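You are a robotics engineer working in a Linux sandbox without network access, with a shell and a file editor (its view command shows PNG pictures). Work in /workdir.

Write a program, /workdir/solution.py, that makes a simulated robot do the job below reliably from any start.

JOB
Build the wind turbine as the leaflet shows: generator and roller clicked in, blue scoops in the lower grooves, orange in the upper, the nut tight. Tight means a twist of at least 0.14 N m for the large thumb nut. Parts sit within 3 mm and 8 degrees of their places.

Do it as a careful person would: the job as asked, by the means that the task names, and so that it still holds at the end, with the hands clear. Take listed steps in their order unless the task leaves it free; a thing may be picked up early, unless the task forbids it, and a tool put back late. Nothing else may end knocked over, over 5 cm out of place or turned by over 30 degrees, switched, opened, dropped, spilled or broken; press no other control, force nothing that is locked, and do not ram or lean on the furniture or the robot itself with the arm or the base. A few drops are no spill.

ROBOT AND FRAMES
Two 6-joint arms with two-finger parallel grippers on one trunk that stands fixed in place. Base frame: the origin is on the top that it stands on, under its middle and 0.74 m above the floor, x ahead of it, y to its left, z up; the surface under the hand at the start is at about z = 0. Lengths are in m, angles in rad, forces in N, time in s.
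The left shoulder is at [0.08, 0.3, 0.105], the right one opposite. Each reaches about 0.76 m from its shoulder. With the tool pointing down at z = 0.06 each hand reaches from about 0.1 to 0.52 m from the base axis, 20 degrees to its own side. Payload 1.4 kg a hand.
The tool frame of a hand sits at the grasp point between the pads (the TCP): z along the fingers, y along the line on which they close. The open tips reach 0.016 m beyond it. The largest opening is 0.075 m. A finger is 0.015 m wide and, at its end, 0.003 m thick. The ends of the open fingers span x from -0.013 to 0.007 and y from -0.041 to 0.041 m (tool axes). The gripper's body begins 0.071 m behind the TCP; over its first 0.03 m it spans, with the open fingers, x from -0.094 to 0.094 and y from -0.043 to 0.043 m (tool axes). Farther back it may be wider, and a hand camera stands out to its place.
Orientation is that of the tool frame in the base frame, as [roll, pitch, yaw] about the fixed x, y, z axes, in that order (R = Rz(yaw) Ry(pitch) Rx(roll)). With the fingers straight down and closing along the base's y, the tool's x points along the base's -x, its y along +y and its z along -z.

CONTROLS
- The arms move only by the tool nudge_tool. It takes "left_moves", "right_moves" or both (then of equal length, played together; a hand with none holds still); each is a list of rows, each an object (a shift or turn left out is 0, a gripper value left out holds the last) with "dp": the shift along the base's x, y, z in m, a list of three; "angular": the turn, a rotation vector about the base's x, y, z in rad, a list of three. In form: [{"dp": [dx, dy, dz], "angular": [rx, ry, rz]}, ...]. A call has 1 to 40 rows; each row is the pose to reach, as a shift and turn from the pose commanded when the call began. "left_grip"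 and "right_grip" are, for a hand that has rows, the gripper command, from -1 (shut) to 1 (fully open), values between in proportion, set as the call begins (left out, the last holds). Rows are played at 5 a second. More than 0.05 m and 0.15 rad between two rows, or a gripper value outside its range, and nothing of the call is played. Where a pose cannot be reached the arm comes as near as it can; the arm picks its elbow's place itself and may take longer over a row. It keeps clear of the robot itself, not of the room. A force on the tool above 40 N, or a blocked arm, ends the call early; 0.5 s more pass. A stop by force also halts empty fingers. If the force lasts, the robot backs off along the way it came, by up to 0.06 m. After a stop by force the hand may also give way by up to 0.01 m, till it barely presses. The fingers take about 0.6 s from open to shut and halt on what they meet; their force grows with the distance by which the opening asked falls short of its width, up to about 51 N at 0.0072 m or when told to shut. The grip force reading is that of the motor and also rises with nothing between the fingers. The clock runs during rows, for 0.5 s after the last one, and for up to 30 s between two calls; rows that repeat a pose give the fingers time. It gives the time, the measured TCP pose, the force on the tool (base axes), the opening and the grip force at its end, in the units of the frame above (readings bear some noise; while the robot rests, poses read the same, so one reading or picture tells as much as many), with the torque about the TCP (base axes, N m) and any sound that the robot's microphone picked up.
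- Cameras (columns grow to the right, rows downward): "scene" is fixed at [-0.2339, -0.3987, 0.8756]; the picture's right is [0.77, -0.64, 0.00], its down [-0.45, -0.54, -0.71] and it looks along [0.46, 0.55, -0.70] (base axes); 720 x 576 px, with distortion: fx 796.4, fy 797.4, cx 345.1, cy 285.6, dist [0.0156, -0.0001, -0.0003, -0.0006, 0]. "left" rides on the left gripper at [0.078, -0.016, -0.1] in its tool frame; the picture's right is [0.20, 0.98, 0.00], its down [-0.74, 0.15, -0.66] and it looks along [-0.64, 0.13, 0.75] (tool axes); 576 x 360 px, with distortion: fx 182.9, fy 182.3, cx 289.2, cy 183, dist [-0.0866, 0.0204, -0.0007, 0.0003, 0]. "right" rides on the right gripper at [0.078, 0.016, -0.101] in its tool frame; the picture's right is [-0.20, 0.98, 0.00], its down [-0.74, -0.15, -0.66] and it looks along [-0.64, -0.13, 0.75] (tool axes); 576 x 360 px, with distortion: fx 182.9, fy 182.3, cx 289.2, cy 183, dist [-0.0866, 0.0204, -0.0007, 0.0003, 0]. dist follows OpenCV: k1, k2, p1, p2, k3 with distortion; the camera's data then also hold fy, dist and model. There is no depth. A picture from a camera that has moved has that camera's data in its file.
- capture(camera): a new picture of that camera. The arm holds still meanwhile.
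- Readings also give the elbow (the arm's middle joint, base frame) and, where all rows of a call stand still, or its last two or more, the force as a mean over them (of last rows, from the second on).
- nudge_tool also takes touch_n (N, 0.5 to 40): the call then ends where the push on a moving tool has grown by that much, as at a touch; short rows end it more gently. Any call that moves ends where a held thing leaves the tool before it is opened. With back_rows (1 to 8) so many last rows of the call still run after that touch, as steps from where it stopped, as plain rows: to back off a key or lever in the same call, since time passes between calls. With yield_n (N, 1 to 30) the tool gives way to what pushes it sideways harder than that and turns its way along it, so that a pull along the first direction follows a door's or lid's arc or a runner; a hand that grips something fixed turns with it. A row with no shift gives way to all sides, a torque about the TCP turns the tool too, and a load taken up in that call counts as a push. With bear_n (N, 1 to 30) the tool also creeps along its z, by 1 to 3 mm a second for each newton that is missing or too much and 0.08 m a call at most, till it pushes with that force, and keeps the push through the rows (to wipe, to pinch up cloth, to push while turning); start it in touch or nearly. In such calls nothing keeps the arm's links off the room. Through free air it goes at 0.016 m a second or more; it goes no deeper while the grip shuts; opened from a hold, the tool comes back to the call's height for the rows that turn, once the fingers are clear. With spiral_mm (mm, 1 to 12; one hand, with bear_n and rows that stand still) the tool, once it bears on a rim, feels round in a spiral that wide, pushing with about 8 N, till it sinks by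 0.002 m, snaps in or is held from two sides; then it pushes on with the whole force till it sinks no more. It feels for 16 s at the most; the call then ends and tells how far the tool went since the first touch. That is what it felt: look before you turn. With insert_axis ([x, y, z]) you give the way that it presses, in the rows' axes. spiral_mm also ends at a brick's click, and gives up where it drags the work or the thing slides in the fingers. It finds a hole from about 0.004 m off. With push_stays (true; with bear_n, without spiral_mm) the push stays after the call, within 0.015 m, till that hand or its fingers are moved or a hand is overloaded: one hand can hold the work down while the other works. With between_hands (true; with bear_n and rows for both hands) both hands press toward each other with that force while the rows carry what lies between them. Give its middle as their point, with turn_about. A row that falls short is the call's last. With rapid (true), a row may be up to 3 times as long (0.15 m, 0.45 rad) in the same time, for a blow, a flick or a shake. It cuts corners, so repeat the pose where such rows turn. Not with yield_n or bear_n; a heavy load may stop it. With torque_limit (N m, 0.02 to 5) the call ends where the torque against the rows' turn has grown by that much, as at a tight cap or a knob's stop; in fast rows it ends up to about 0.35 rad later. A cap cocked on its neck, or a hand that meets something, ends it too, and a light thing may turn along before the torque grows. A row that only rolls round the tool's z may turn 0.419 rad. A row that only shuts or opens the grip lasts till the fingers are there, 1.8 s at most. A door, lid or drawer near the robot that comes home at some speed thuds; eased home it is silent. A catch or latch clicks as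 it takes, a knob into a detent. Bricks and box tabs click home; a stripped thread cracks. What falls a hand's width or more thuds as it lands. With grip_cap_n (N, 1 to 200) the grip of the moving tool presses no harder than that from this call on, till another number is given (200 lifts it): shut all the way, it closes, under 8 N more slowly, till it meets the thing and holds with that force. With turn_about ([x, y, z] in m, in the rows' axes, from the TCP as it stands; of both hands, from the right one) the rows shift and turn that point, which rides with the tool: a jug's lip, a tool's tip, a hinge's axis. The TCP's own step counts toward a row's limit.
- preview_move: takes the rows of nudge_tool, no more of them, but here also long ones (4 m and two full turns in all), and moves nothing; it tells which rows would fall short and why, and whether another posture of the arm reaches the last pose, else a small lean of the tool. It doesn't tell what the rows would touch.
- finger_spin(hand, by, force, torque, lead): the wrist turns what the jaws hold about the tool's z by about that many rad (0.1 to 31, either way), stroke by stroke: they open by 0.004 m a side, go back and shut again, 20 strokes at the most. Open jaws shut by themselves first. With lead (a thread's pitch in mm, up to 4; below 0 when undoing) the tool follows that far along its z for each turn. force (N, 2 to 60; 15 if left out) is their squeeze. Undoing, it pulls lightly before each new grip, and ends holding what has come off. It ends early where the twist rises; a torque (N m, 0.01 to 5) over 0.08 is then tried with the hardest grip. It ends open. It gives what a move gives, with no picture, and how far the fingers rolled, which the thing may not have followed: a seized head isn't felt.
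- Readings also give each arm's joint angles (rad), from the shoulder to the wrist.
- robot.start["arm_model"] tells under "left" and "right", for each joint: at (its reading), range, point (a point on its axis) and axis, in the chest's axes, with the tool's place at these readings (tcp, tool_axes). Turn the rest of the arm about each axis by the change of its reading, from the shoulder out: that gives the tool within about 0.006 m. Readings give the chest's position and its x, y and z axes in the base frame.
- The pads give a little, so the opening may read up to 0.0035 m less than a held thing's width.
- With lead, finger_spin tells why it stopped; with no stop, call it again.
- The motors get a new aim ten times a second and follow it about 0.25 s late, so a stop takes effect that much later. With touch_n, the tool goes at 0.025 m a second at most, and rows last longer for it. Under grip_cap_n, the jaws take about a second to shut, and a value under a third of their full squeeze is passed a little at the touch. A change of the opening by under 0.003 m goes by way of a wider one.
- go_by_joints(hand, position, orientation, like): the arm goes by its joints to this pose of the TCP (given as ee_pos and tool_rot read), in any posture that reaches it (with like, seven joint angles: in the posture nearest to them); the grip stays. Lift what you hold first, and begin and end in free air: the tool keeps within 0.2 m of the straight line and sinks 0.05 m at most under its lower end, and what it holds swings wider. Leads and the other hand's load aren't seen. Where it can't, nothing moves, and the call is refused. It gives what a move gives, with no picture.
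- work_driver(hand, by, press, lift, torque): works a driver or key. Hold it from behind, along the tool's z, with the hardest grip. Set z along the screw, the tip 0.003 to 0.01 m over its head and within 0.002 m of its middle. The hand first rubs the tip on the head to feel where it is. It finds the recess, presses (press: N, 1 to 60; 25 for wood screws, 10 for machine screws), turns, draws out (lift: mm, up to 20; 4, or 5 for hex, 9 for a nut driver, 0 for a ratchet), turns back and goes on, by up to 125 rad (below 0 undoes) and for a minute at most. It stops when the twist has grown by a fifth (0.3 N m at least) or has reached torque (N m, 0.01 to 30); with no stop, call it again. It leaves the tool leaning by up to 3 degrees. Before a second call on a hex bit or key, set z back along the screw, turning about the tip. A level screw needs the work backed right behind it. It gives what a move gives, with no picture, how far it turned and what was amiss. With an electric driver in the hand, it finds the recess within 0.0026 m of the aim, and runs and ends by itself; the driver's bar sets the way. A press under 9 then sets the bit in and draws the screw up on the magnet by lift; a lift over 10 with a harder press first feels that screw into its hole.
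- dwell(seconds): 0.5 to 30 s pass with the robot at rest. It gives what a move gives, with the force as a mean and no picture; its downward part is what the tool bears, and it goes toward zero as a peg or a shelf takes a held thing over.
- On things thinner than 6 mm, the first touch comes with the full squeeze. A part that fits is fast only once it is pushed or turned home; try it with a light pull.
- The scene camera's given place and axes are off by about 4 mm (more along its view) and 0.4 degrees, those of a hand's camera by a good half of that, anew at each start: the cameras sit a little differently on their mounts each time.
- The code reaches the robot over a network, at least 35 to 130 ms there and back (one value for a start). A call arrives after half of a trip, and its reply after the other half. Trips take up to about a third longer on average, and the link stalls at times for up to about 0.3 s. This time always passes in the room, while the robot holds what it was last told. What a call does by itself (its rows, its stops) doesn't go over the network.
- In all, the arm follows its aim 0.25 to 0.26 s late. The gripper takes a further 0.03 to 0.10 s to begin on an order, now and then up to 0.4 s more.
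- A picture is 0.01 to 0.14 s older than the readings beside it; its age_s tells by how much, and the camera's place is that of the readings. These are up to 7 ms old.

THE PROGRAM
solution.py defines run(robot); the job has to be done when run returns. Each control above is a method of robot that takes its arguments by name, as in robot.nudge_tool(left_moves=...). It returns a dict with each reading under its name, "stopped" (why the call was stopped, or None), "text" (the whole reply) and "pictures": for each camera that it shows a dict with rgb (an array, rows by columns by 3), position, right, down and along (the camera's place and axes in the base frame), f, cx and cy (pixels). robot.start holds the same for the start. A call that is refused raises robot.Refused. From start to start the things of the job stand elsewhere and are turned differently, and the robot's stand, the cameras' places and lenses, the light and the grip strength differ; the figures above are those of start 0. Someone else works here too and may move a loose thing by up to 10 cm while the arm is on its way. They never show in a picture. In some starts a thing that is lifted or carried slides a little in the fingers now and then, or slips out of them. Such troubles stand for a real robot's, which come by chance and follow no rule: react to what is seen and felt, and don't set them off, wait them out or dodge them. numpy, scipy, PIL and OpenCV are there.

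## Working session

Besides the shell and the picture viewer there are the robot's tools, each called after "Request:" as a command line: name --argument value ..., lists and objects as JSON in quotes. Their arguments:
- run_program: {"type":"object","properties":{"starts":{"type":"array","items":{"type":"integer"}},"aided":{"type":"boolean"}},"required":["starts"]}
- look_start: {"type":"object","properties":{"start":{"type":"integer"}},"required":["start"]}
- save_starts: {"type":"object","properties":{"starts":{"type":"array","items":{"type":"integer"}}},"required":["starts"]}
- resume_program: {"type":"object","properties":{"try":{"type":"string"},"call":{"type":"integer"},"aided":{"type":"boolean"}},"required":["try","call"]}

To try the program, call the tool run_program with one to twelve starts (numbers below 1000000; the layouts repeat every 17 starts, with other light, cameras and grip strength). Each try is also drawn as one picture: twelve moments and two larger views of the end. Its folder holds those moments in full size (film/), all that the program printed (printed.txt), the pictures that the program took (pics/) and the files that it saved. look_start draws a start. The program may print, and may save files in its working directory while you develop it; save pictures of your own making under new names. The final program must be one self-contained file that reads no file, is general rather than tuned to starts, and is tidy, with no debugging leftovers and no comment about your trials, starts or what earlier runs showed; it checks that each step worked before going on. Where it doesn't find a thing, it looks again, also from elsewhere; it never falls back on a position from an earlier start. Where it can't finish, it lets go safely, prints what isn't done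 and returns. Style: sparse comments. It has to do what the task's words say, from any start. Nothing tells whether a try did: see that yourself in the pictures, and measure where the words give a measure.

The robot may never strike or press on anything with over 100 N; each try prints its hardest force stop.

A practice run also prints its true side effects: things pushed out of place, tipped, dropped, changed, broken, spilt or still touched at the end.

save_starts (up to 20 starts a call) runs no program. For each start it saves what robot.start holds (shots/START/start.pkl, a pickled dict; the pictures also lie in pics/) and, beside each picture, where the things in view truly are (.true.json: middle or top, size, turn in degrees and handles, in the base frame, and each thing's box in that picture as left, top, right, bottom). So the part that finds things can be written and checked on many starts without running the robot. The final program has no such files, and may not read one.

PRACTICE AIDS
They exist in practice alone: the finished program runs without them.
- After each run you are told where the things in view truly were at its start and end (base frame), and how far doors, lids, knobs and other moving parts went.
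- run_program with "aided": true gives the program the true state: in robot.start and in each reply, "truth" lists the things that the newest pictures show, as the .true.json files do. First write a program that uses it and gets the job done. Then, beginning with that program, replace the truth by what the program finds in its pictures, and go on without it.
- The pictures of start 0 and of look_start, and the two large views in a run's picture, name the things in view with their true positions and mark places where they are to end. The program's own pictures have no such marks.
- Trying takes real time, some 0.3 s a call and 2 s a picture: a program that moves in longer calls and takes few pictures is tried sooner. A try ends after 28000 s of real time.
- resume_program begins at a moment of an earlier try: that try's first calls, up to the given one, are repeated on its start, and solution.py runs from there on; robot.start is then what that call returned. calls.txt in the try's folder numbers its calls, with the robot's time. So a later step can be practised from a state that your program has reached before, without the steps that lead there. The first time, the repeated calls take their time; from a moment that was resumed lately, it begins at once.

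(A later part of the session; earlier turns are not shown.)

Request:
run_program --starts '[146,147,148,149,150,151,152,153,154,155,156,157]' --aided true

```text
start 146: the program ran to its end; ended at 1236 s after 832 calls; force stops 0; side effects: none; picture: runs/050_start146/film.png
truly, at the start (base frame, m): ball bearing middle [0.043, 0.074, 0.004], turned 162.0 degrees; drive wheel middle [0.216, 0.35, 0.007], turned -20.0 degrees; rotor plate middle [0.359, 0.274, 0.028], turned -18.0 degrees; blue scoop middle [0.419, -0.044, 0.026], turned 16.0 degrees; blue scoop middle [0.264, -0.007, 0.026], turned 111.0 degrees; blue scoop middle [0.305, -0.087, 0.026], turned -70.0 degrees; rotor plate middle [0.154, 0.062, 0.028], turned 143.0 degrees; orange scoop middle [0.391, -0.167, 0.026], turned 158.0 degrees; orange scoop middle [0.203, 0.191, 0.026], turned -178.0 degrees; orange scoop middle [0.276, -0.168, 0.026], turned -106.0 degrees; rotor disc middle [0.337, 0.47, 0.007], turned 152.0 degrees; generator middle [0.254, -0.097, 0.018], turned -101.0 degrees; drive roller middle [0.453, -0.089, 0.006], turned -58.0 degrees; large thumb nut middle [0.398, 0.117, 0.008], turned 33.0 degrees; solar battery middle [0.421, -0.268, 0.011], turned 90.0 degrees; axle keeper middle [0.345, -0.31, 0.005], turned -90.0 degrees
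truly, at the end (base frame, m): rotor plate middle [0.295, 0.125, 0.142], turned -34.0 degrees; blue scoop middle [0.264, 0.132, 0.087], turned 147.0 degrees; blue scoop middle [0.304, 0.095, 0.087], turned -92.0 degrees; rotor plate middle [0.295, 0.125, 0.086], turned 149.0 degrees; orange scoop middle [0.272, 0.104, 0.143], turned -154.0 degrees; orange scoop middle [0.288, 0.155, 0.143], turned 85.0 degrees; orange scoop middle [0.325, 0.115, 0.143], turned -34.0 degrees; rotor disc middle [0.295, 0.125, 0.177], turned 86.0 degrees; generator middle [0.295, 0.09, 0.034], turned 7.0 degrees; large thumb nut middle [0.295, 0.125, 0.192], turned 137.0 degrees; buggy chassis middle [0.405, -0.56, 0.028], turned -90.0 degrees; roof panel middle [0.435, -0.738, 0.014], turned -90.0 degrees; wheel axle middle [0.235, -0.28, 0.022], turned -90.0 degrees; buggy leaflet middle [0.594, -0.56, 0.133], turned -90.0 degrees; axle keeper middle [0.345, -0.31, 0.005], turned -90.0 degrees; twin cell holder middle [0.44, -0.36, 0.009], turned -90.0 degrees
misread blue
Trying again: the fingers missed the plate.
  [828 t1228.5] left hand out of reach, approached as far as the arm can: row 1 (row 1: th
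real 1494 clicks 2
tries grbbbwpbbbpooodn

start 147: the program ran to its end; ended at 1676 s after 773 calls; force stops 0; side effects: none; picture: runs/050_start147/film.png
truly, at the start (base frame, m): ball bearing middle [0.168, -0.128, 0.004], turned -171.0 degrees; drive wheel middle [0.468, 0.233, 0.007], turned -30.0 degrees; rotor plate middle [0.292, 0.331, 0.028], turned -81.0 degrees; blue scoop middle [0.433, -0.004, 0.026], turned 94.0 degrees; blue scoop middle [0.274, 0.179, 0.026], turned 147.0 degrees; blue scoop middle [0.22, -0.049, 0.026], turned -76.0 degrees; rotor plate middle [0.449, 0.122, 0.028], turned 4.0 degrees; orange scoop middle [0.299, -0.016, 0.026], turned 34.0 degrees; orange scoop middle [0.391, 0.237, 0.026], turned -16.0 degrees; orange scoop middle [0.37, -0.146, 0.026], turned 36.0 degrees; rotor disc middle [0.388, 0.508, 0.007], turned -139.0 degrees; generator middle [0.322, 0.043, 0.018], turned 35.0 degrees; drive roller middle [0.246, 0.063, 0.006], turned 169.0 degrees; large thumb nut middle [0.21, 0.234, 0.008], turned 124.0 degrees; axle keeper middle [0.395, -0.32, 0.005], turned -90.0 degrees; axle keeper middle [0.395, -0.26, 0.005], turned -90.0 degrees
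truly, at the end (base frame, m): ball bearing middle [0.168, -0.128, 0.004], turned -171.0 degrees; drive wheel middle [0.468, 0.233, 0.007], turned -30.0 degrees; rotor plate middle [0.292, 0.331, 0.028], turned -81.0 degrees; blue scoop middle [0.433, -0.004, 0.026], turned 94.0 degrees; blue scoop middle [0.274, 0.179, 0.026], turned 147.0 degrees; blue scoop middle [0.22, -0.049, 0.026], turned -76.0 degrees; rotor plate middle [0.449, 0.122, 0.028], turned 4.0 degrees; orange scoop middle [0.299, -0.016, 0.026], turned 34.0 degrees; orange scoop middle [0.391, 0.237, 0.026], turned -16.0 degrees; orange scoop middle [0.37, -0.146, 0.026], turned 36.0 degrees; rotor disc middle [0.388, 0.508, 0.007], turned -139.0 degrees; generator middle [0.331, 0.097, 0.031], turned -123.0 degrees; drive roller middle [0.246, 0.063, 0.006], turned 169.0 degrees; large thumb nut middle [0.21, 0.234, 0.008], turned 124.0 degrees; roof panel middle [0.485, -0.688, 0.014], turned -90.0 degrees; buggy chassis middle [0.455, -0.51, 0.028], turned -90.0 degrees
Trying again: the generator slipped out of the fingers.
Trying again: no generator is in sight.
Trying again: no generator is in sight.
Trying again: no generator is in sight.
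Trying again: no generator is in sight.
misread orange
Trying again: no generator is in sight.
Trying again: no generator is in sight.
misread orange
Trying again: no generator is in sight.
Trying again: no generator is in sight.
STOPPED no generator is in sight
real 1982 clicks 0
tries

start 148: the program ran to its end; ended at 1077 s after 737 calls; force stops 0; side effects: none; picture: runs/050_start148/film.png
truly, at the start (base frame, m): ball bearing middle [0.157, 0.087, 0.004], turned -126.0 degrees; drive wheel middle [0.193, 0.208, 0.007], turned -169.0 degrees; rotor plate middle [0.437, 0.386, 0.028], turned -51.0 degrees; blue scoop middle [0.209, 0.053, 0.026], turned -97.0 degrees; blue scoop middle [0.394, -0.016, 0.026], turned 95.0 degrees; blue scoop middle [0.409, -0.094, 0.026], turned 96.0 degrees; rotor plate middle [0.476, 0.19, 0.028], turned -89.0 degrees; orange scoop middle [0.347, 0.047, 0.026], turned -40.0 degrees; orange scoop middle [0.499, 0.032, 0.026], turned 163.0 degrees; orange scoop middle [0.201, -0.099, 0.026], turned 34.0 degrees; rotor disc middle [0.277, 0.539, 0.007], turned -2.0 degrees; generator middle [0.332, -0.014, 0.018], turned -165.0 degrees; drive roller middle [0.08, 0.034, 0.006], turned -80.0 degrees; large thumb nut middle [0.313, -0.107, 0.008], turned -164.0 degrees; axle keeper middle [0.395, -0.32, 0.005], turned -90.0 degrees; axle keeper middle [0.395, -0.26, 0.005], turned -90.0 degrees
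truly, at the end (base frame, m): rotor plate middle [0.345, 0.175, 0.142], turned -30.0 degrees; blue scoop middle [0.354, 0.145, 0.087], turned -90.0 degrees; blue scoop middle [0.315, 0.182, 0.087], turned 149.0 degrees; rotor plate middle [0.345, 0.175, 0.086], turned -90.0 degrees; orange scoop middle [0.376, 0.168, 0.143], turned -30.0 degrees; orange scoop middle [0.324, 0.153, 0.143], turned -151.0 degrees; rotor disc middle [0.345, 0.175, 0.177], turned -63.0 degrees; generator middle [0.345, 0.14, 0.034], turned -120.0 degrees; large thumb nut middle [0.345, 0.175, 0.192], turned -92.0 degrees; roof panel middle [0.485, -0.688, 0.014], turned -90.0 degrees; buggy chassis middle [0.455, -0.51, 0.028], turned -90.0 degrees
Trying again: the fingers missed the generator.
real 1288 clicks 2
tries grbwpbbbpooodn

start 149: the program ran to its end; ended at 1248 s after 874 calls; force stops 0; side effects: none; picture: runs/050_start149/film.png
truly, at the start (base frame, m): ball bearing middle [0.393, 0.048, 0.004], turned -120.0 degrees; drive wheel middle [0.162, 0.321, 0.007], turned 36.0 degrees; rotor plate middle [0.416, 0.316, 0.028], turned -100.0 degrees; blue scoop middle [0.12, -0.093, 0.026], turned -34.0 degrees; blue scoop middle [0.315, 0.289, 0.026], turned 88.0 degrees; blue scoop middle [0.397, -0.071, 0.026], turned 16.0 degrees; rotor plate middle [0.463, 0.159, 0.028], turned 149.0 degrees; orange scoop middle [0.493, -0.142, 0.026], turned 133.0 degrees; orange scoop middle [0.249, -0.022, 0.026], turned 80.0 degrees; orange scoop middle [0.311, 0.003, 0.026], turned -64.0 degrees; rotor disc middle [0.45, 0.509, 0.007], turned -24.0 degrees; generator middle [0.221, 0.129, 0.018], turned 176.0 degrees; drive roller middle [0.338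, -0.074, 0.006], turned -144.0 degrees; large thumb nut middle [0.241, 0.251, 0.008], turned -105.0 degrees; axle keeper middle [0.395, -0.32, 0.005], turned -90.0 degrees; axle keeper middle [0.395, -0.26, 0.005], turned -90.0 degrees
truly, at the end (base frame, m): rotor plate middle [0.345, 0.175, 0.086], turned -92.0 degrees; blue scoop middle [0.353, 0.145, 0.087], turned -90.0 degrees; blue scoop middle [0.315, 0.183, 0.087], turned 148.0 degrees; rotor plate middle [0.345, 0.175, 0.142], turned 88.0 degrees; orange scoop middle [0.323, 0.154, 0.143], turned -153.0 degrees; orange scoop middle [0.376, 0.167, 0.143], turned -32.0 degrees; rotor disc middle [0.345, 0.175, 0.177], turned -75.0 degrees; generator middle [0.345, 0.14, 0.034], turned 171.0 degrees; large thumb nut middle [0.345, 0.175, 0.192], turned -35.0 degrees; roof panel middle [0.485, -0.688, 0.014], turned -90.0 degrees; buggy chassis middle [0.455, -0.51, 0.028], turned -90.0 degrees; wheel axle middle [0.285, -0.31, 0.022], turned -90.0 degrees
Trying again: the generator slipped out of the fingers.
Trying again: the fingers missed the orange.
real 1494 clicks 2
tries grbwpbbbpooodn

start 150: the program ran to its end; ended at 1168 s after 780 calls; force stops 0; side effects: none; picture: runs/050_start150/film.png
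truly, at the start (base frame, m): ball bearing middle [0.418, -0.199, 0.004], turned -91.0 degrees; drive wheel middle [0.239, 0.244, 0.007], turned 17.0 degrees; rotor plate middle [0.413, 0.257, 0.028], turned -92.0 degrees; blue scoop middle [0.076, -0.03, 0.026], turned -94.0 degrees; blue scoop middle [0.131, -0.001, 0.026], turned -60.0 degrees; blue scoop middle [0.232, -0.066, 0.026], turned -56.0 degrees; rotor plate middle [0.421, 0.119, 0.028], turned -90.0 degrees; orange scoop middle [0.336, -0.106, 0.026], turned -120.0 degrees; orange scoop middle [0.222, 0.05, 0.026], turned -149.0 degrees; orange scoop middle [0.204, 0.128, 0.026], turned 99.0 degrees; rotor disc middle [0.222, 0.364, 0.007], turned 26.0 degrees; generator middle [0.07, 0.077, 0.018], turned -138.0 degrees; drive roller middle [0.155, 0.212, 0.006], turned 68.0 degrees; large thumb nut middle [0.434, -0.077, 0.008], turned 84.0 degrees; solar battery middle [0.421, -0.268, 0.011], turned 90.0 degrees; axle keeper middle [0.345, -0.31, 0.005], turned -90.0 degrees
truly, at the end (base frame, m): rotor plate middle [0.295, 0.125, 0.142], turned -156.0 degrees; blue scoop middle [0.265, 0.133, 0.087], turned 150.0 degrees; blue scoop middle [0.304, 0.095, 0.087], turned -91.0 degrees; rotor plate middle [0.295, 0.125, 0.086], turned -91.0 degrees; orange scoop middle [0.325, 0.114, 0.143], turned -37.0 degrees; orange scoop middle [0.271, 0.104, 0.143], turned -156.0 degrees; orange scoop middle [0.288, 0.155, 0.143], turned 85.0 degrees; rotor disc middle [0.295, 0.125, 0.177], turned -42.0 degrees; generator middle [0.295, 0.09, 0.034], turned -174.0 degrees; large thumb nut middle [0.295, 0.125, 0.192], turned 126.0 degrees; buggy chassis middle [0.405, -0.56, 0.028], turned -90.0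 degrees; roof panel middle [0.435, -0.738, 0.014], turned -90.0 degrees; wheel axle middle [0.235, -0.28, 0.022], turned -90.0 degrees; buggy leaflet middle [0.594, -0.56, 0.133], turned -90.0 degrees; axle keeper middle [0.345, -0.31, 0.005], turned -90.0 degrees; twin cell holder middle [0.44, -0.36, 0.009], turned -90.0 degrees
askew 5 1.6
real 1399 clicks 2
tries grbwpbbbbbpooodn

start 151: the program ran to its end; ended at 1283 s after 838 calls; force stops 0; side effects: none; picture: runs/050_start151/film.png
truly, at the start (base frame, m): ball bearing middle [0.3, 0.137, 0.004], turned 80.0 degrees; drive wheel middle [0.231, 0.145, 0.007], turned -42.0 degrees; rotor plate middle [0.397, 0.545, 0.028], turned 98.0 degrees; blue scoop middle [0.621, 0.004, 0.026], turned 168.0 degrees; blue scoop middle [0.407, 0.054, 0.026], turned 68.0 degrees; blue scoop middle [0.248, 0.248, 0.026], turned 162.0 degrees; rotor plate middle [0.468, 0.295, 0.028], turned -66.0 degrees; orange scoop middle [0.162, 0.28, 0.026], turned -37.0 degrees; orange scoop middle [0.259, 0.346, 0.026], turned 114.0 degrees; orange scoop middle [0.513, 0.086, 0.026], turned -106.0 degrees; rotor disc middle [0.177, 0.465, 0.007], turned 164.0 degrees; generator middle [0.161, 0.334, 0.018], turned -68.0 degrees; drive roller middle [0.371, -0.011, 0.006], turned -159.0 degrees; large thumb nut middle [0.346, 0.076, 0.008], turned 60.0 degrees; axle keeper middle [0.395, -0.22, 0.005], turned -90.0 degrees; buggy chassis middle [0.455, -0.41, 0.028], turned -90.0 degrees
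truly, at the end (base frame, m): rotor plate middle [0.345, 0.275, 0.086], turned 31.0 degrees; blue scoop middle [0.314, 0.282, 0.087], turned 149.0 degrees; blue scoop middle [0.354, 0.245, 0.087], turned -89.0 degrees; rotor plate middle [0.345, 0.275, 0.142], turned -34.0 degrees; orange scoop middle [0.376, 0.266, 0.143], turned -33.0 degrees; orange scoop middle [0.323, 0.253, 0.143], turned -154.0 degrees; rotor disc middle [0.345, 0.275, 0.177], turned 77.0 degrees; generator middle [0.345, 0.24, 0.034], turned -164.0 degrees; drive roller middle [0.345, 0.24, 0.048], turned 139.0 degrees; large thumb nut middle [0.345, 0.275, 0.192], turned 141.0 degrees; roof panel middle [0.485, -0.588, 0.014], turned -90.0 degrees; panel rest middle [0.485, -0.588, 0.006], turned -90.0 degrees; buggy chassis middle [0.455, -0.41, 0.028], turned -90.0 degrees
Trying again: the fingers missed the wheel.
real 1529 clicks 2
tries grbwpbbbbbpooodn

start 152: the program ran to its end; ended at 1208 s after 772 calls; force stops 0; side effects: none; picture: runs/050_start152/film.png
truly, at the start (base frame, m): ball bearing middle [0.208, 0.478, 0.004], turned -49.0 degrees; drive wheel middle [0.44, 0.743, 0.007], turned -159.0 degrees; rotor plate middle [0.438, 0.615, 0.028], turned -87.0 degrees; blue scoop middle [0.366, 0.33, 0.026], turned -96.0 degrees; blue scoop middle [0.292, 0.329, 0.026], turned -30.0 degrees; blue scoop middle [0.444, 0.318, 0.026], turned -82.0 degrees; rotor plate middle [0.48, 0.49, 0.028], turned -87.0 degrees; orange scoop middle [0.307, 0.378, 0.026], turned 29.0 degrees; orange scoop middle [0.269, 0.217, 0.026], turned 30.0 degrees; orange scoop middle [0.431, 0.166, 0.026], turned -49.0 degrees; rotor disc middle [0.168, 0.655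, 0.007], turned -27.0 degrees; generator middle [0.161, 0.381, 0.018], turned -114.0 degrees; drive roller middle [0.133, 0.165, 0.006], turned 36.0 degrees; large thumb nut middle [0.331, 0.227, 0.008], turned 137.0 degrees; buggy chassis middle [0.455, -0.21, 0.028], turned -90.0 degrees; roof panel middle [0.485, -0.388, 0.014], turned -90.0 degrees
truly, at the end (base frame, m): rotor plate middle [0.345, 0.475, 0.142], turned -152.0 degrees; blue scoop middle [0.355, 0.446, 0.087], turned -90.0 degrees; blue scoop middle [0.315, 0.482, 0.087], turned 150.0 degrees; rotor plate middle [0.345, 0.475, 0.086], turned -90.0 degrees; orange scoop middle [0.323, 0.453, 0.143], turned -154.0 degrees; orange scoop middle [0.376, 0.467, 0.143], turned -31.0 degrees; rotor disc middle [0.345, 0.475, 0.177], turned -66.0 degrees; generator middle [0.345, 0.44, 0.034], turned 127.0 degrees; large thumb nut middle [0.345, 0.475, 0.192], turned -129.0 degrees
real 1383 clicks 2
tries grbbbwpbbbpooodn

start 153: the program ran to its end; ended at 1141 s after 769 calls; force stops 0; side effects: none; picture: runs/050_start153/film.png
truly, at the start (base frame, m): ball bearing middle [0.45, -0.047, 0.004], turned 93.0 degrees; rotor plate middle [0.353, 0.29, 0.028], turned -89.0 degrees; blue scoop middle [0.123, 0.179, 0.026], turned 180.0 degrees; blue scoop middle [0.508, -0.01, 0.026], turned -128.0 degrees; blue scoop middle [0.228, 0.006, 0.026], turned -135.0 degrees; rotor plate middle [0.48, 0.13, 0.028], turned -90.0 degrees; orange scoop middle [0.305, -0.071, 0.026], turned -134.0 degrees; orange scoop middle [0.196, 0.068, 0.026], turned 14.0 degrees; orange scoop middle [0.222, 0.123, 0.026], turned -55.0 degrees; rotor disc middle [0.428, 0.466,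 0.007], turned -172.0 degrees; generator middle [0.313, -0.178, 0.018], turned -62.0 degrees; drive roller middle [0.16, -0.009, 0.006], turned -71.0 degrees; large thumb nut middle [0.438, 0.007, 0.008], turned -77.0 degrees; axle keeper middle [0.395, -0.31, 0.005], turned -90.0 degrees; bumper middle [0.395, -0.255, 0.007], turned -90.0 degrees; solar battery middle [0.471, -0.268, 0.011], turned 90.0 degrees
truly, at the end (base frame, m): rotor plate middle [0.345, 0.125, 0.142], turned -152.0 degrees; blue scoop middle [0.355, 0.095, 0.087], turned -91.0 degrees; blue scoop middle [0.315, 0.132, 0.087], turned 150.0 degrees; rotor plate middle [0.345, 0.125, 0.086], turned -89.0 degrees; orange scoop middle [0.323, 0.103, 0.143], turned -153.0 degrees; orange scoop middle [0.337, 0.155, 0.143], turned 87.0 degrees; orange scoop middle [0.375, 0.116, 0.143], turned -31.0 degrees; rotor disc middle [0.345, 0.125, 0.177], turned 136.0 degrees; generator middle [0.345, 0.09, 0.034], turned -26.0 degrees; large thumb nut middle [0.345, 0.125, 0.192], turned -55.0 degrees; buggy chassis middle [0.455, -0.56, 0.028], turned -90.0 degrees; roof panel middle [0.485, -0.738, 0.014], turned -90.0 degrees; wheel axle middle [0.285, -0.28, 0.022], turned -90.0 degrees
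real 1386 clicks 2
tries grbwpbbbpooodn

start 154: the program ran to its end; ended at 1177 s after 872 calls; force stops 0; side effects: none; picture: runs/050_start154/film.png
truly, at the start (base frame, m): ball bearing middle [0.272, 0.067, 0.004], turned -53.0 degrees; drive wheel middle [0.157, 0.029, 0.007], turned -38.0 degrees; rotor plate middle [0.414, 0.321, 0.028], turned -73.0 degrees; blue scoop middle [0.185, -0.063, 0.026], turned 15.0 degrees; blue scoop middle [0.37, -0.075, 0.026], turned 123.0 degrees; blue scoop middle [0.264, 0.256, 0.026], turned -3.0 degrees; rotor plate middle [0.457, 0.149, 0.028], turned -160.0 degrees; orange scoop middle [0.273, 0.338, 0.026], turned -44.0 degrees; orange scoop middle [0.212, -0.116, 0.026], turned 49.0 degrees; orange scoop middle [0.442, -0.079, 0.026], turned 136.0 degrees; rotor disc middle [0.208, 0.442, 0.007], turned 156.0 degrees; generator middle [0.132, -0.116, 0.018], turned -60.0 degrees; drive roller middle [0.391, 0.009, 0.006], turned -84.0 degrees; large thumb nut middle [0.453, -0.003, 0.008], turned -56.0 degrees; axle keeper middle [0.395, -0.32, 0.005], turned -90.0 degrees; axle keeper middle [0.395, -0.26, 0.005], turned -90.0 degrees
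truly, at the end (base frame, m): rotor plate middle [0.345, 0.175, 0.086], turned -93.0 degrees; blue scoop middle [0.315, 0.184, 0.087], turned 146.0 degrees; blue scoop middle [0.352, 0.144, 0.087], turned -94.0 degrees; rotor plate middle [0.345, 0.175, 0.142], turned -156.0 degrees; orange scoop middle [0.375, 0.164, 0.143], turned -37.0 degrees; orange scoop middle [0.34, 0.205, 0.143], turned 85.0 degrees; orange scoop middle [0.322, 0.155, 0.143], turned -156.0 degrees; rotor disc middle [0.345, 0.175, 0.177], turned 65.0 degrees; generator middle [0.345, 0.14, 0.034], turned 60.0 degrees; drive roller middle [0.345, 0.14, 0.048], turned -108.0 degrees; large thumb nut middle [0.345, 0.175, 0.192], turned 10.0 degrees; roof panel middle [0.485, -0.688, 0.014], turned -90.0 degrees; buggy chassis middle [0.455, -0.51, 0.028], turned -90.0 degrees; wheel axle middle [0.285, -0.23, 0.022], turned -90.0 degrees
askew 5 2.0
slid orange 5.1 9.6 [-3.14 -0.06 -0.31  3.34 -2.57  5.64]
real 1449 clicks 2
tries grbbbwpbbbbbbbbbbbpooodn

start 155: the program ran to its end; ended at 1136 s after 781 calls; force stops 0; side effects: none; picture: runs/050_start155/film.png
truly, at the start (base frame, m): ball bearing middle [0.453, 0.048, 0.004], turned -138.0 degrees; drive wheel middle [0.301, 0.447, 0.007], turned 47.0 degrees; rotor plate middle [0.43, 0.562, 0.028], turned 43.0 degrees; blue scoop middle [0.215, 0.33, 0.026], turned -89.0 degrees; blue scoop middle [0.299, 0.136, 0.026], turned -77.0 degrees; blue scoop middle [0.243, 0.107, 0.026], turned 19.0 degrees; rotor plate middle [0.447, 0.313, 0.028], turned 71.0 degrees; orange scoop middle [0.186, 0.186, 0.026], turned -130.0 degrees; orange scoop middle [0.356, 0.008, 0.026], turned 7.0 degrees;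 orange scoop middle [0.225, -0.073, 0.026], turned -73.0 degrees; rotor disc middle [0.148, 0.512, 0.007], turned -154.0 degrees; generator middle [0.386, 0.423, 0.018], turned 70.0 degrees; drive roller middle [0.235, 0.19, 0.006], turned -129.0 degrees; large thumb nut middle [0.392, 0.088, 0.008], turned -149.0 degrees; axle keeper middle [0.395, -0.22, 0.005], turned -90.0 degrees; buggy chassis middle [0.455, -0.41, 0.028], turned -90.0 degrees
truly, at the end (base frame, m): rotor plate middle [0.345, 0.275, 0.086], turned 30.0 degrees; blue scoop middle [0.315, 0.282, 0.087], turned 148.0 degrees; blue scoop middle [0.355, 0.245, 0.087], turned -89.0 degrees; rotor plate middle [0.345, 0.275, 0.142], turned 93.0 degrees; orange scoop middle [0.326, 0.251, 0.143], turned -147.0 degrees; orange scoop middle [0.376, 0.27, 0.143], turned -25.0 degrees; rotor disc middle [0.345, 0.275, 0.177], turned 137.0 degrees; generator middle [0.345, 0.24, 0.034], turned 10.0 degrees; large thumb nut middle [0.345, 0.275, 0.192], turned -86.0 degrees; roof panel middle [0.485, -0.588, 0.014], turned -90.0 degrees; panel rest middle [0.485, -0.588, 0.006], turned -90.0 degrees
Trying again: the fingers missed the wheel.
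real 1364 clicks 2
tries grbbbwpbbbpooodn

start 156: the program ran to its end; ended at 1186 s after 801 calls; force stops 0; side effects: none; picture: runs/050_start156/film.png
truly, at the start (base frame, m): ball bearing middle [0.404, -0.166, 0.004], turned -41.0 degrees; drive wheel middle [0.229, 0.172, 0.007], turned 137.0 degrees; rotor plate middle [0.365, 0.173, 0.028], turned 131.0 degrees; blue scoop middle [0.087, 0.132, 0.026], turned 87.0 degrees; blue scoop middle [0.163, -0.138, 0.026], turned 25.0 degrees; blue scoop middle [0.256, -0.133, 0.026], turned -145.0 degrees; rotor plate middle [0.429, 0.001, 0.028], turned 94.0 degrees; orange scoop middle [0.375, -0.102, 0.026], turned -122.0 degrees; orange scoop middle [0.094, -0.032, 0.026], turned -33.0 degrees; orange scoop middle [0.38, -0.264, 0.026], turned -168.0 degrees; rotor disc middle [0.247, 0.341, 0.007], turned 22.0 degrees; generator middle [0.484, -0.263, 0.018], turned 86.0 degrees; drive roller middle [0.155, -0.065, 0.006], turned 120.0 degrees; large thumb nut middle [0.32, -0.121, 0.008], turned 35.0 degrees; solar battery middle [0.421, -0.368, 0.011], turned 90.0 degrees; bumper middle [0.345, -0.355, 0.007], turned -90.0 degrees
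truly, at the end (base frame, m): rotor plate middle [0.295, 0.025, 0.086], turned 151.0 degrees; blue scoop middle [0.305, -0.005, 0.087], turned -91.0 degrees; blue scoop middle [0.264, 0.032, 0.087], turned 151.0 degrees; rotor plate middle [0.295, 0.025, 0.142], turned 89.0 degrees; orange scoop middle [0.273, 0.002, 0.143], turned -151.0 degrees; orange scoop middle [0.286, 0.054, 0.143], turned 89.0 degrees; rotor disc middle [0.295, 0.025, 0.177], turned -101.0 degrees; generator middle [0.295, -0.01, 0.034], turned -98.0 degrees; large thumb nut middle [0.295, 0.025, 0.192], turned 71.0 degrees; wheel axle middle [0.235, -0.46, 0.022], turned -90.0 degrees; buggy chassis middle [0.405, -0.66, 0.028], turned -90.0 degrees; wheel axle middle [0.235, -0.38, 0.022], turned -90.0 degrees; axle keeper middle [0.345, -0.41, 0.005], turned -90.0 degrees; roof panel middle [0.435, -0.838, 0.014], turned -90.0 degrees; twin cell holder middle [0.44, -0.46, 0.009], turned -90.0 degrees; bumper middle [0.345, -0.355, 0.007], turned -90.0 degrees
Trying again: the fingers missed the generator.
real 1530 clicks 2
tries grbwpbbbpooodn

start 157: the program ran to its end; ended at 1446 s after 911 calls; force stops 0; side effects: none; picture: runs/050_start157/film.png
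truly, at the start (base frame, m): ball bearing middle [0.192, -0.059, 0.004], turned 53.0 degrees; drive wheel middle [0.185, 0.156, 0.007], turned 130.0 degrees; rotor plate middle [0.409, 0.326, 0.028], turned -81.0 degrees; blue scoop middle [0.337, -0.17, 0.026], turned -66.0 degrees; blue scoop middle [0.412, -0.088, 0.026], turned -44.0 degrees; blue scoop middle [0.252, -0.058, 0.026], turned -81.0 degrees; rotor plate middle [0.412, 0.022, 0.028], turned 92.0 degrees; orange scoop middle [0.556, -0.204, 0.026], turned -41.0 degrees; orange scoop middle [0.162, 0.019, 0.026], turned -74.0 degrees; orange scoop middle [0.18, -0.229, 0.026], turned 62.0 degrees; rotor disc middle [0.249, 0.373, 0.007], turned -26.0 degrees; generator middle [0.274, 0.251, 0.018], turned 140.0 degrees; drive roller middle [0.05, -0.064, 0.006], turned 10.0 degrees; large thumb nut middle [0.368, 0.153, 0.008], turned -60.0 degrees; solar battery middle [0.421, -0.318, 0.011], turned 90.0 degrees; bumper middle [0.345, -0.305, 0.007], turned -90.0 degrees
truly, at the end (base frame, m): rotor plate middle [0.295, 0.075, 0.086], turned -88.0 degrees; blue scoop middle [0.264, 0.08, 0.087], turned 150.0 degrees; blue scoop middle [0.305, 0.045, 0.087], turned -86.0 degrees; rotor plate middle [0.295, 0.075, 0.142], turned 92.0 degrees; orange scoop middle [0.275, 0.051, 0.143], turned -149.0 degrees; orange scoop middle [0.285, 0.104, 0.143], turned 92.0 degrees; rotor disc middle [0.295, 0.075, 0.177], turned -96.0 degrees; generator middle [0.295, 0.04, 0.034], turned 104.0 degrees; large thumb nut middle [0.295, 0.075, 0.192], turned -21.0 degrees; buggy chassis middle [0.405, -0.61, 0.028], turned -90.0 degrees; roof panel middle [0.435, -0.788, 0.014], turned -90.0 degrees; wheel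 axle middle [0.235, -0.33, 0.022], turned -90.0 degrees; axle keeper middle [0.345, -0.36, 0.005], turned -90.0 degrees; twin cell holder middle [0.44, -0.41, 0.009], turned -90.0 degrees; buggy leaflet middle [0.594, -0.61, 0.133], turned -90.0 degrees; bumper middle [0.345, -0.305, 0.007], turned -90.0 degrees
Trying again: the fingers missed the roller.
Trying again: the fingers missed the wheel.
Trying again: the fingers missed the blue.
real 1690 clicks 2
tries grbwpbbbpooodn
```

```bash
cd /workdir && ls && wc -l dev/*.py && ls runs | tail -20 && cat stub.py
```

```text
build.py
dev
dev_029
dev_035
dev_036
dev_037
dev_041
dev_042
dev_043
dev_044
dev_046
dev_050
dev_old
pics
runs
shots
solution.py
start0
stub.py
tmp
   170 dev/a_core.py
   208 dev/b_shapes.py
   272 dev/c_vision.py
    96 dev/d_body.py
   170 dev/e_find.py
   266 dev/f_arm.py
   221 dev/g_cell.py
   143 dev/h_plan.py
   491 dev/i_job.py
    29 dev/x_ba.py
   122 dev/x_dev.py
    56 dev/x_fake.py
    34 dev/x_probe.py
     8 dev/x_sheet.py
    47 dev/x_util.py
  2333 total
046_start143
046_start144
046_start145
047_start139
048_start139
049_start137
049_start142
049_start144
050_start146
050_start147
050_start148
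050_start149
050_start150
050_start151
050_start152
050_start153
050_start154
050_start155
050_start156
050_start157
import sys
sys.path.insert(0, '/workdir/dev')
from x_dev import devrun
def run(robot):
    devrun(robot)
```

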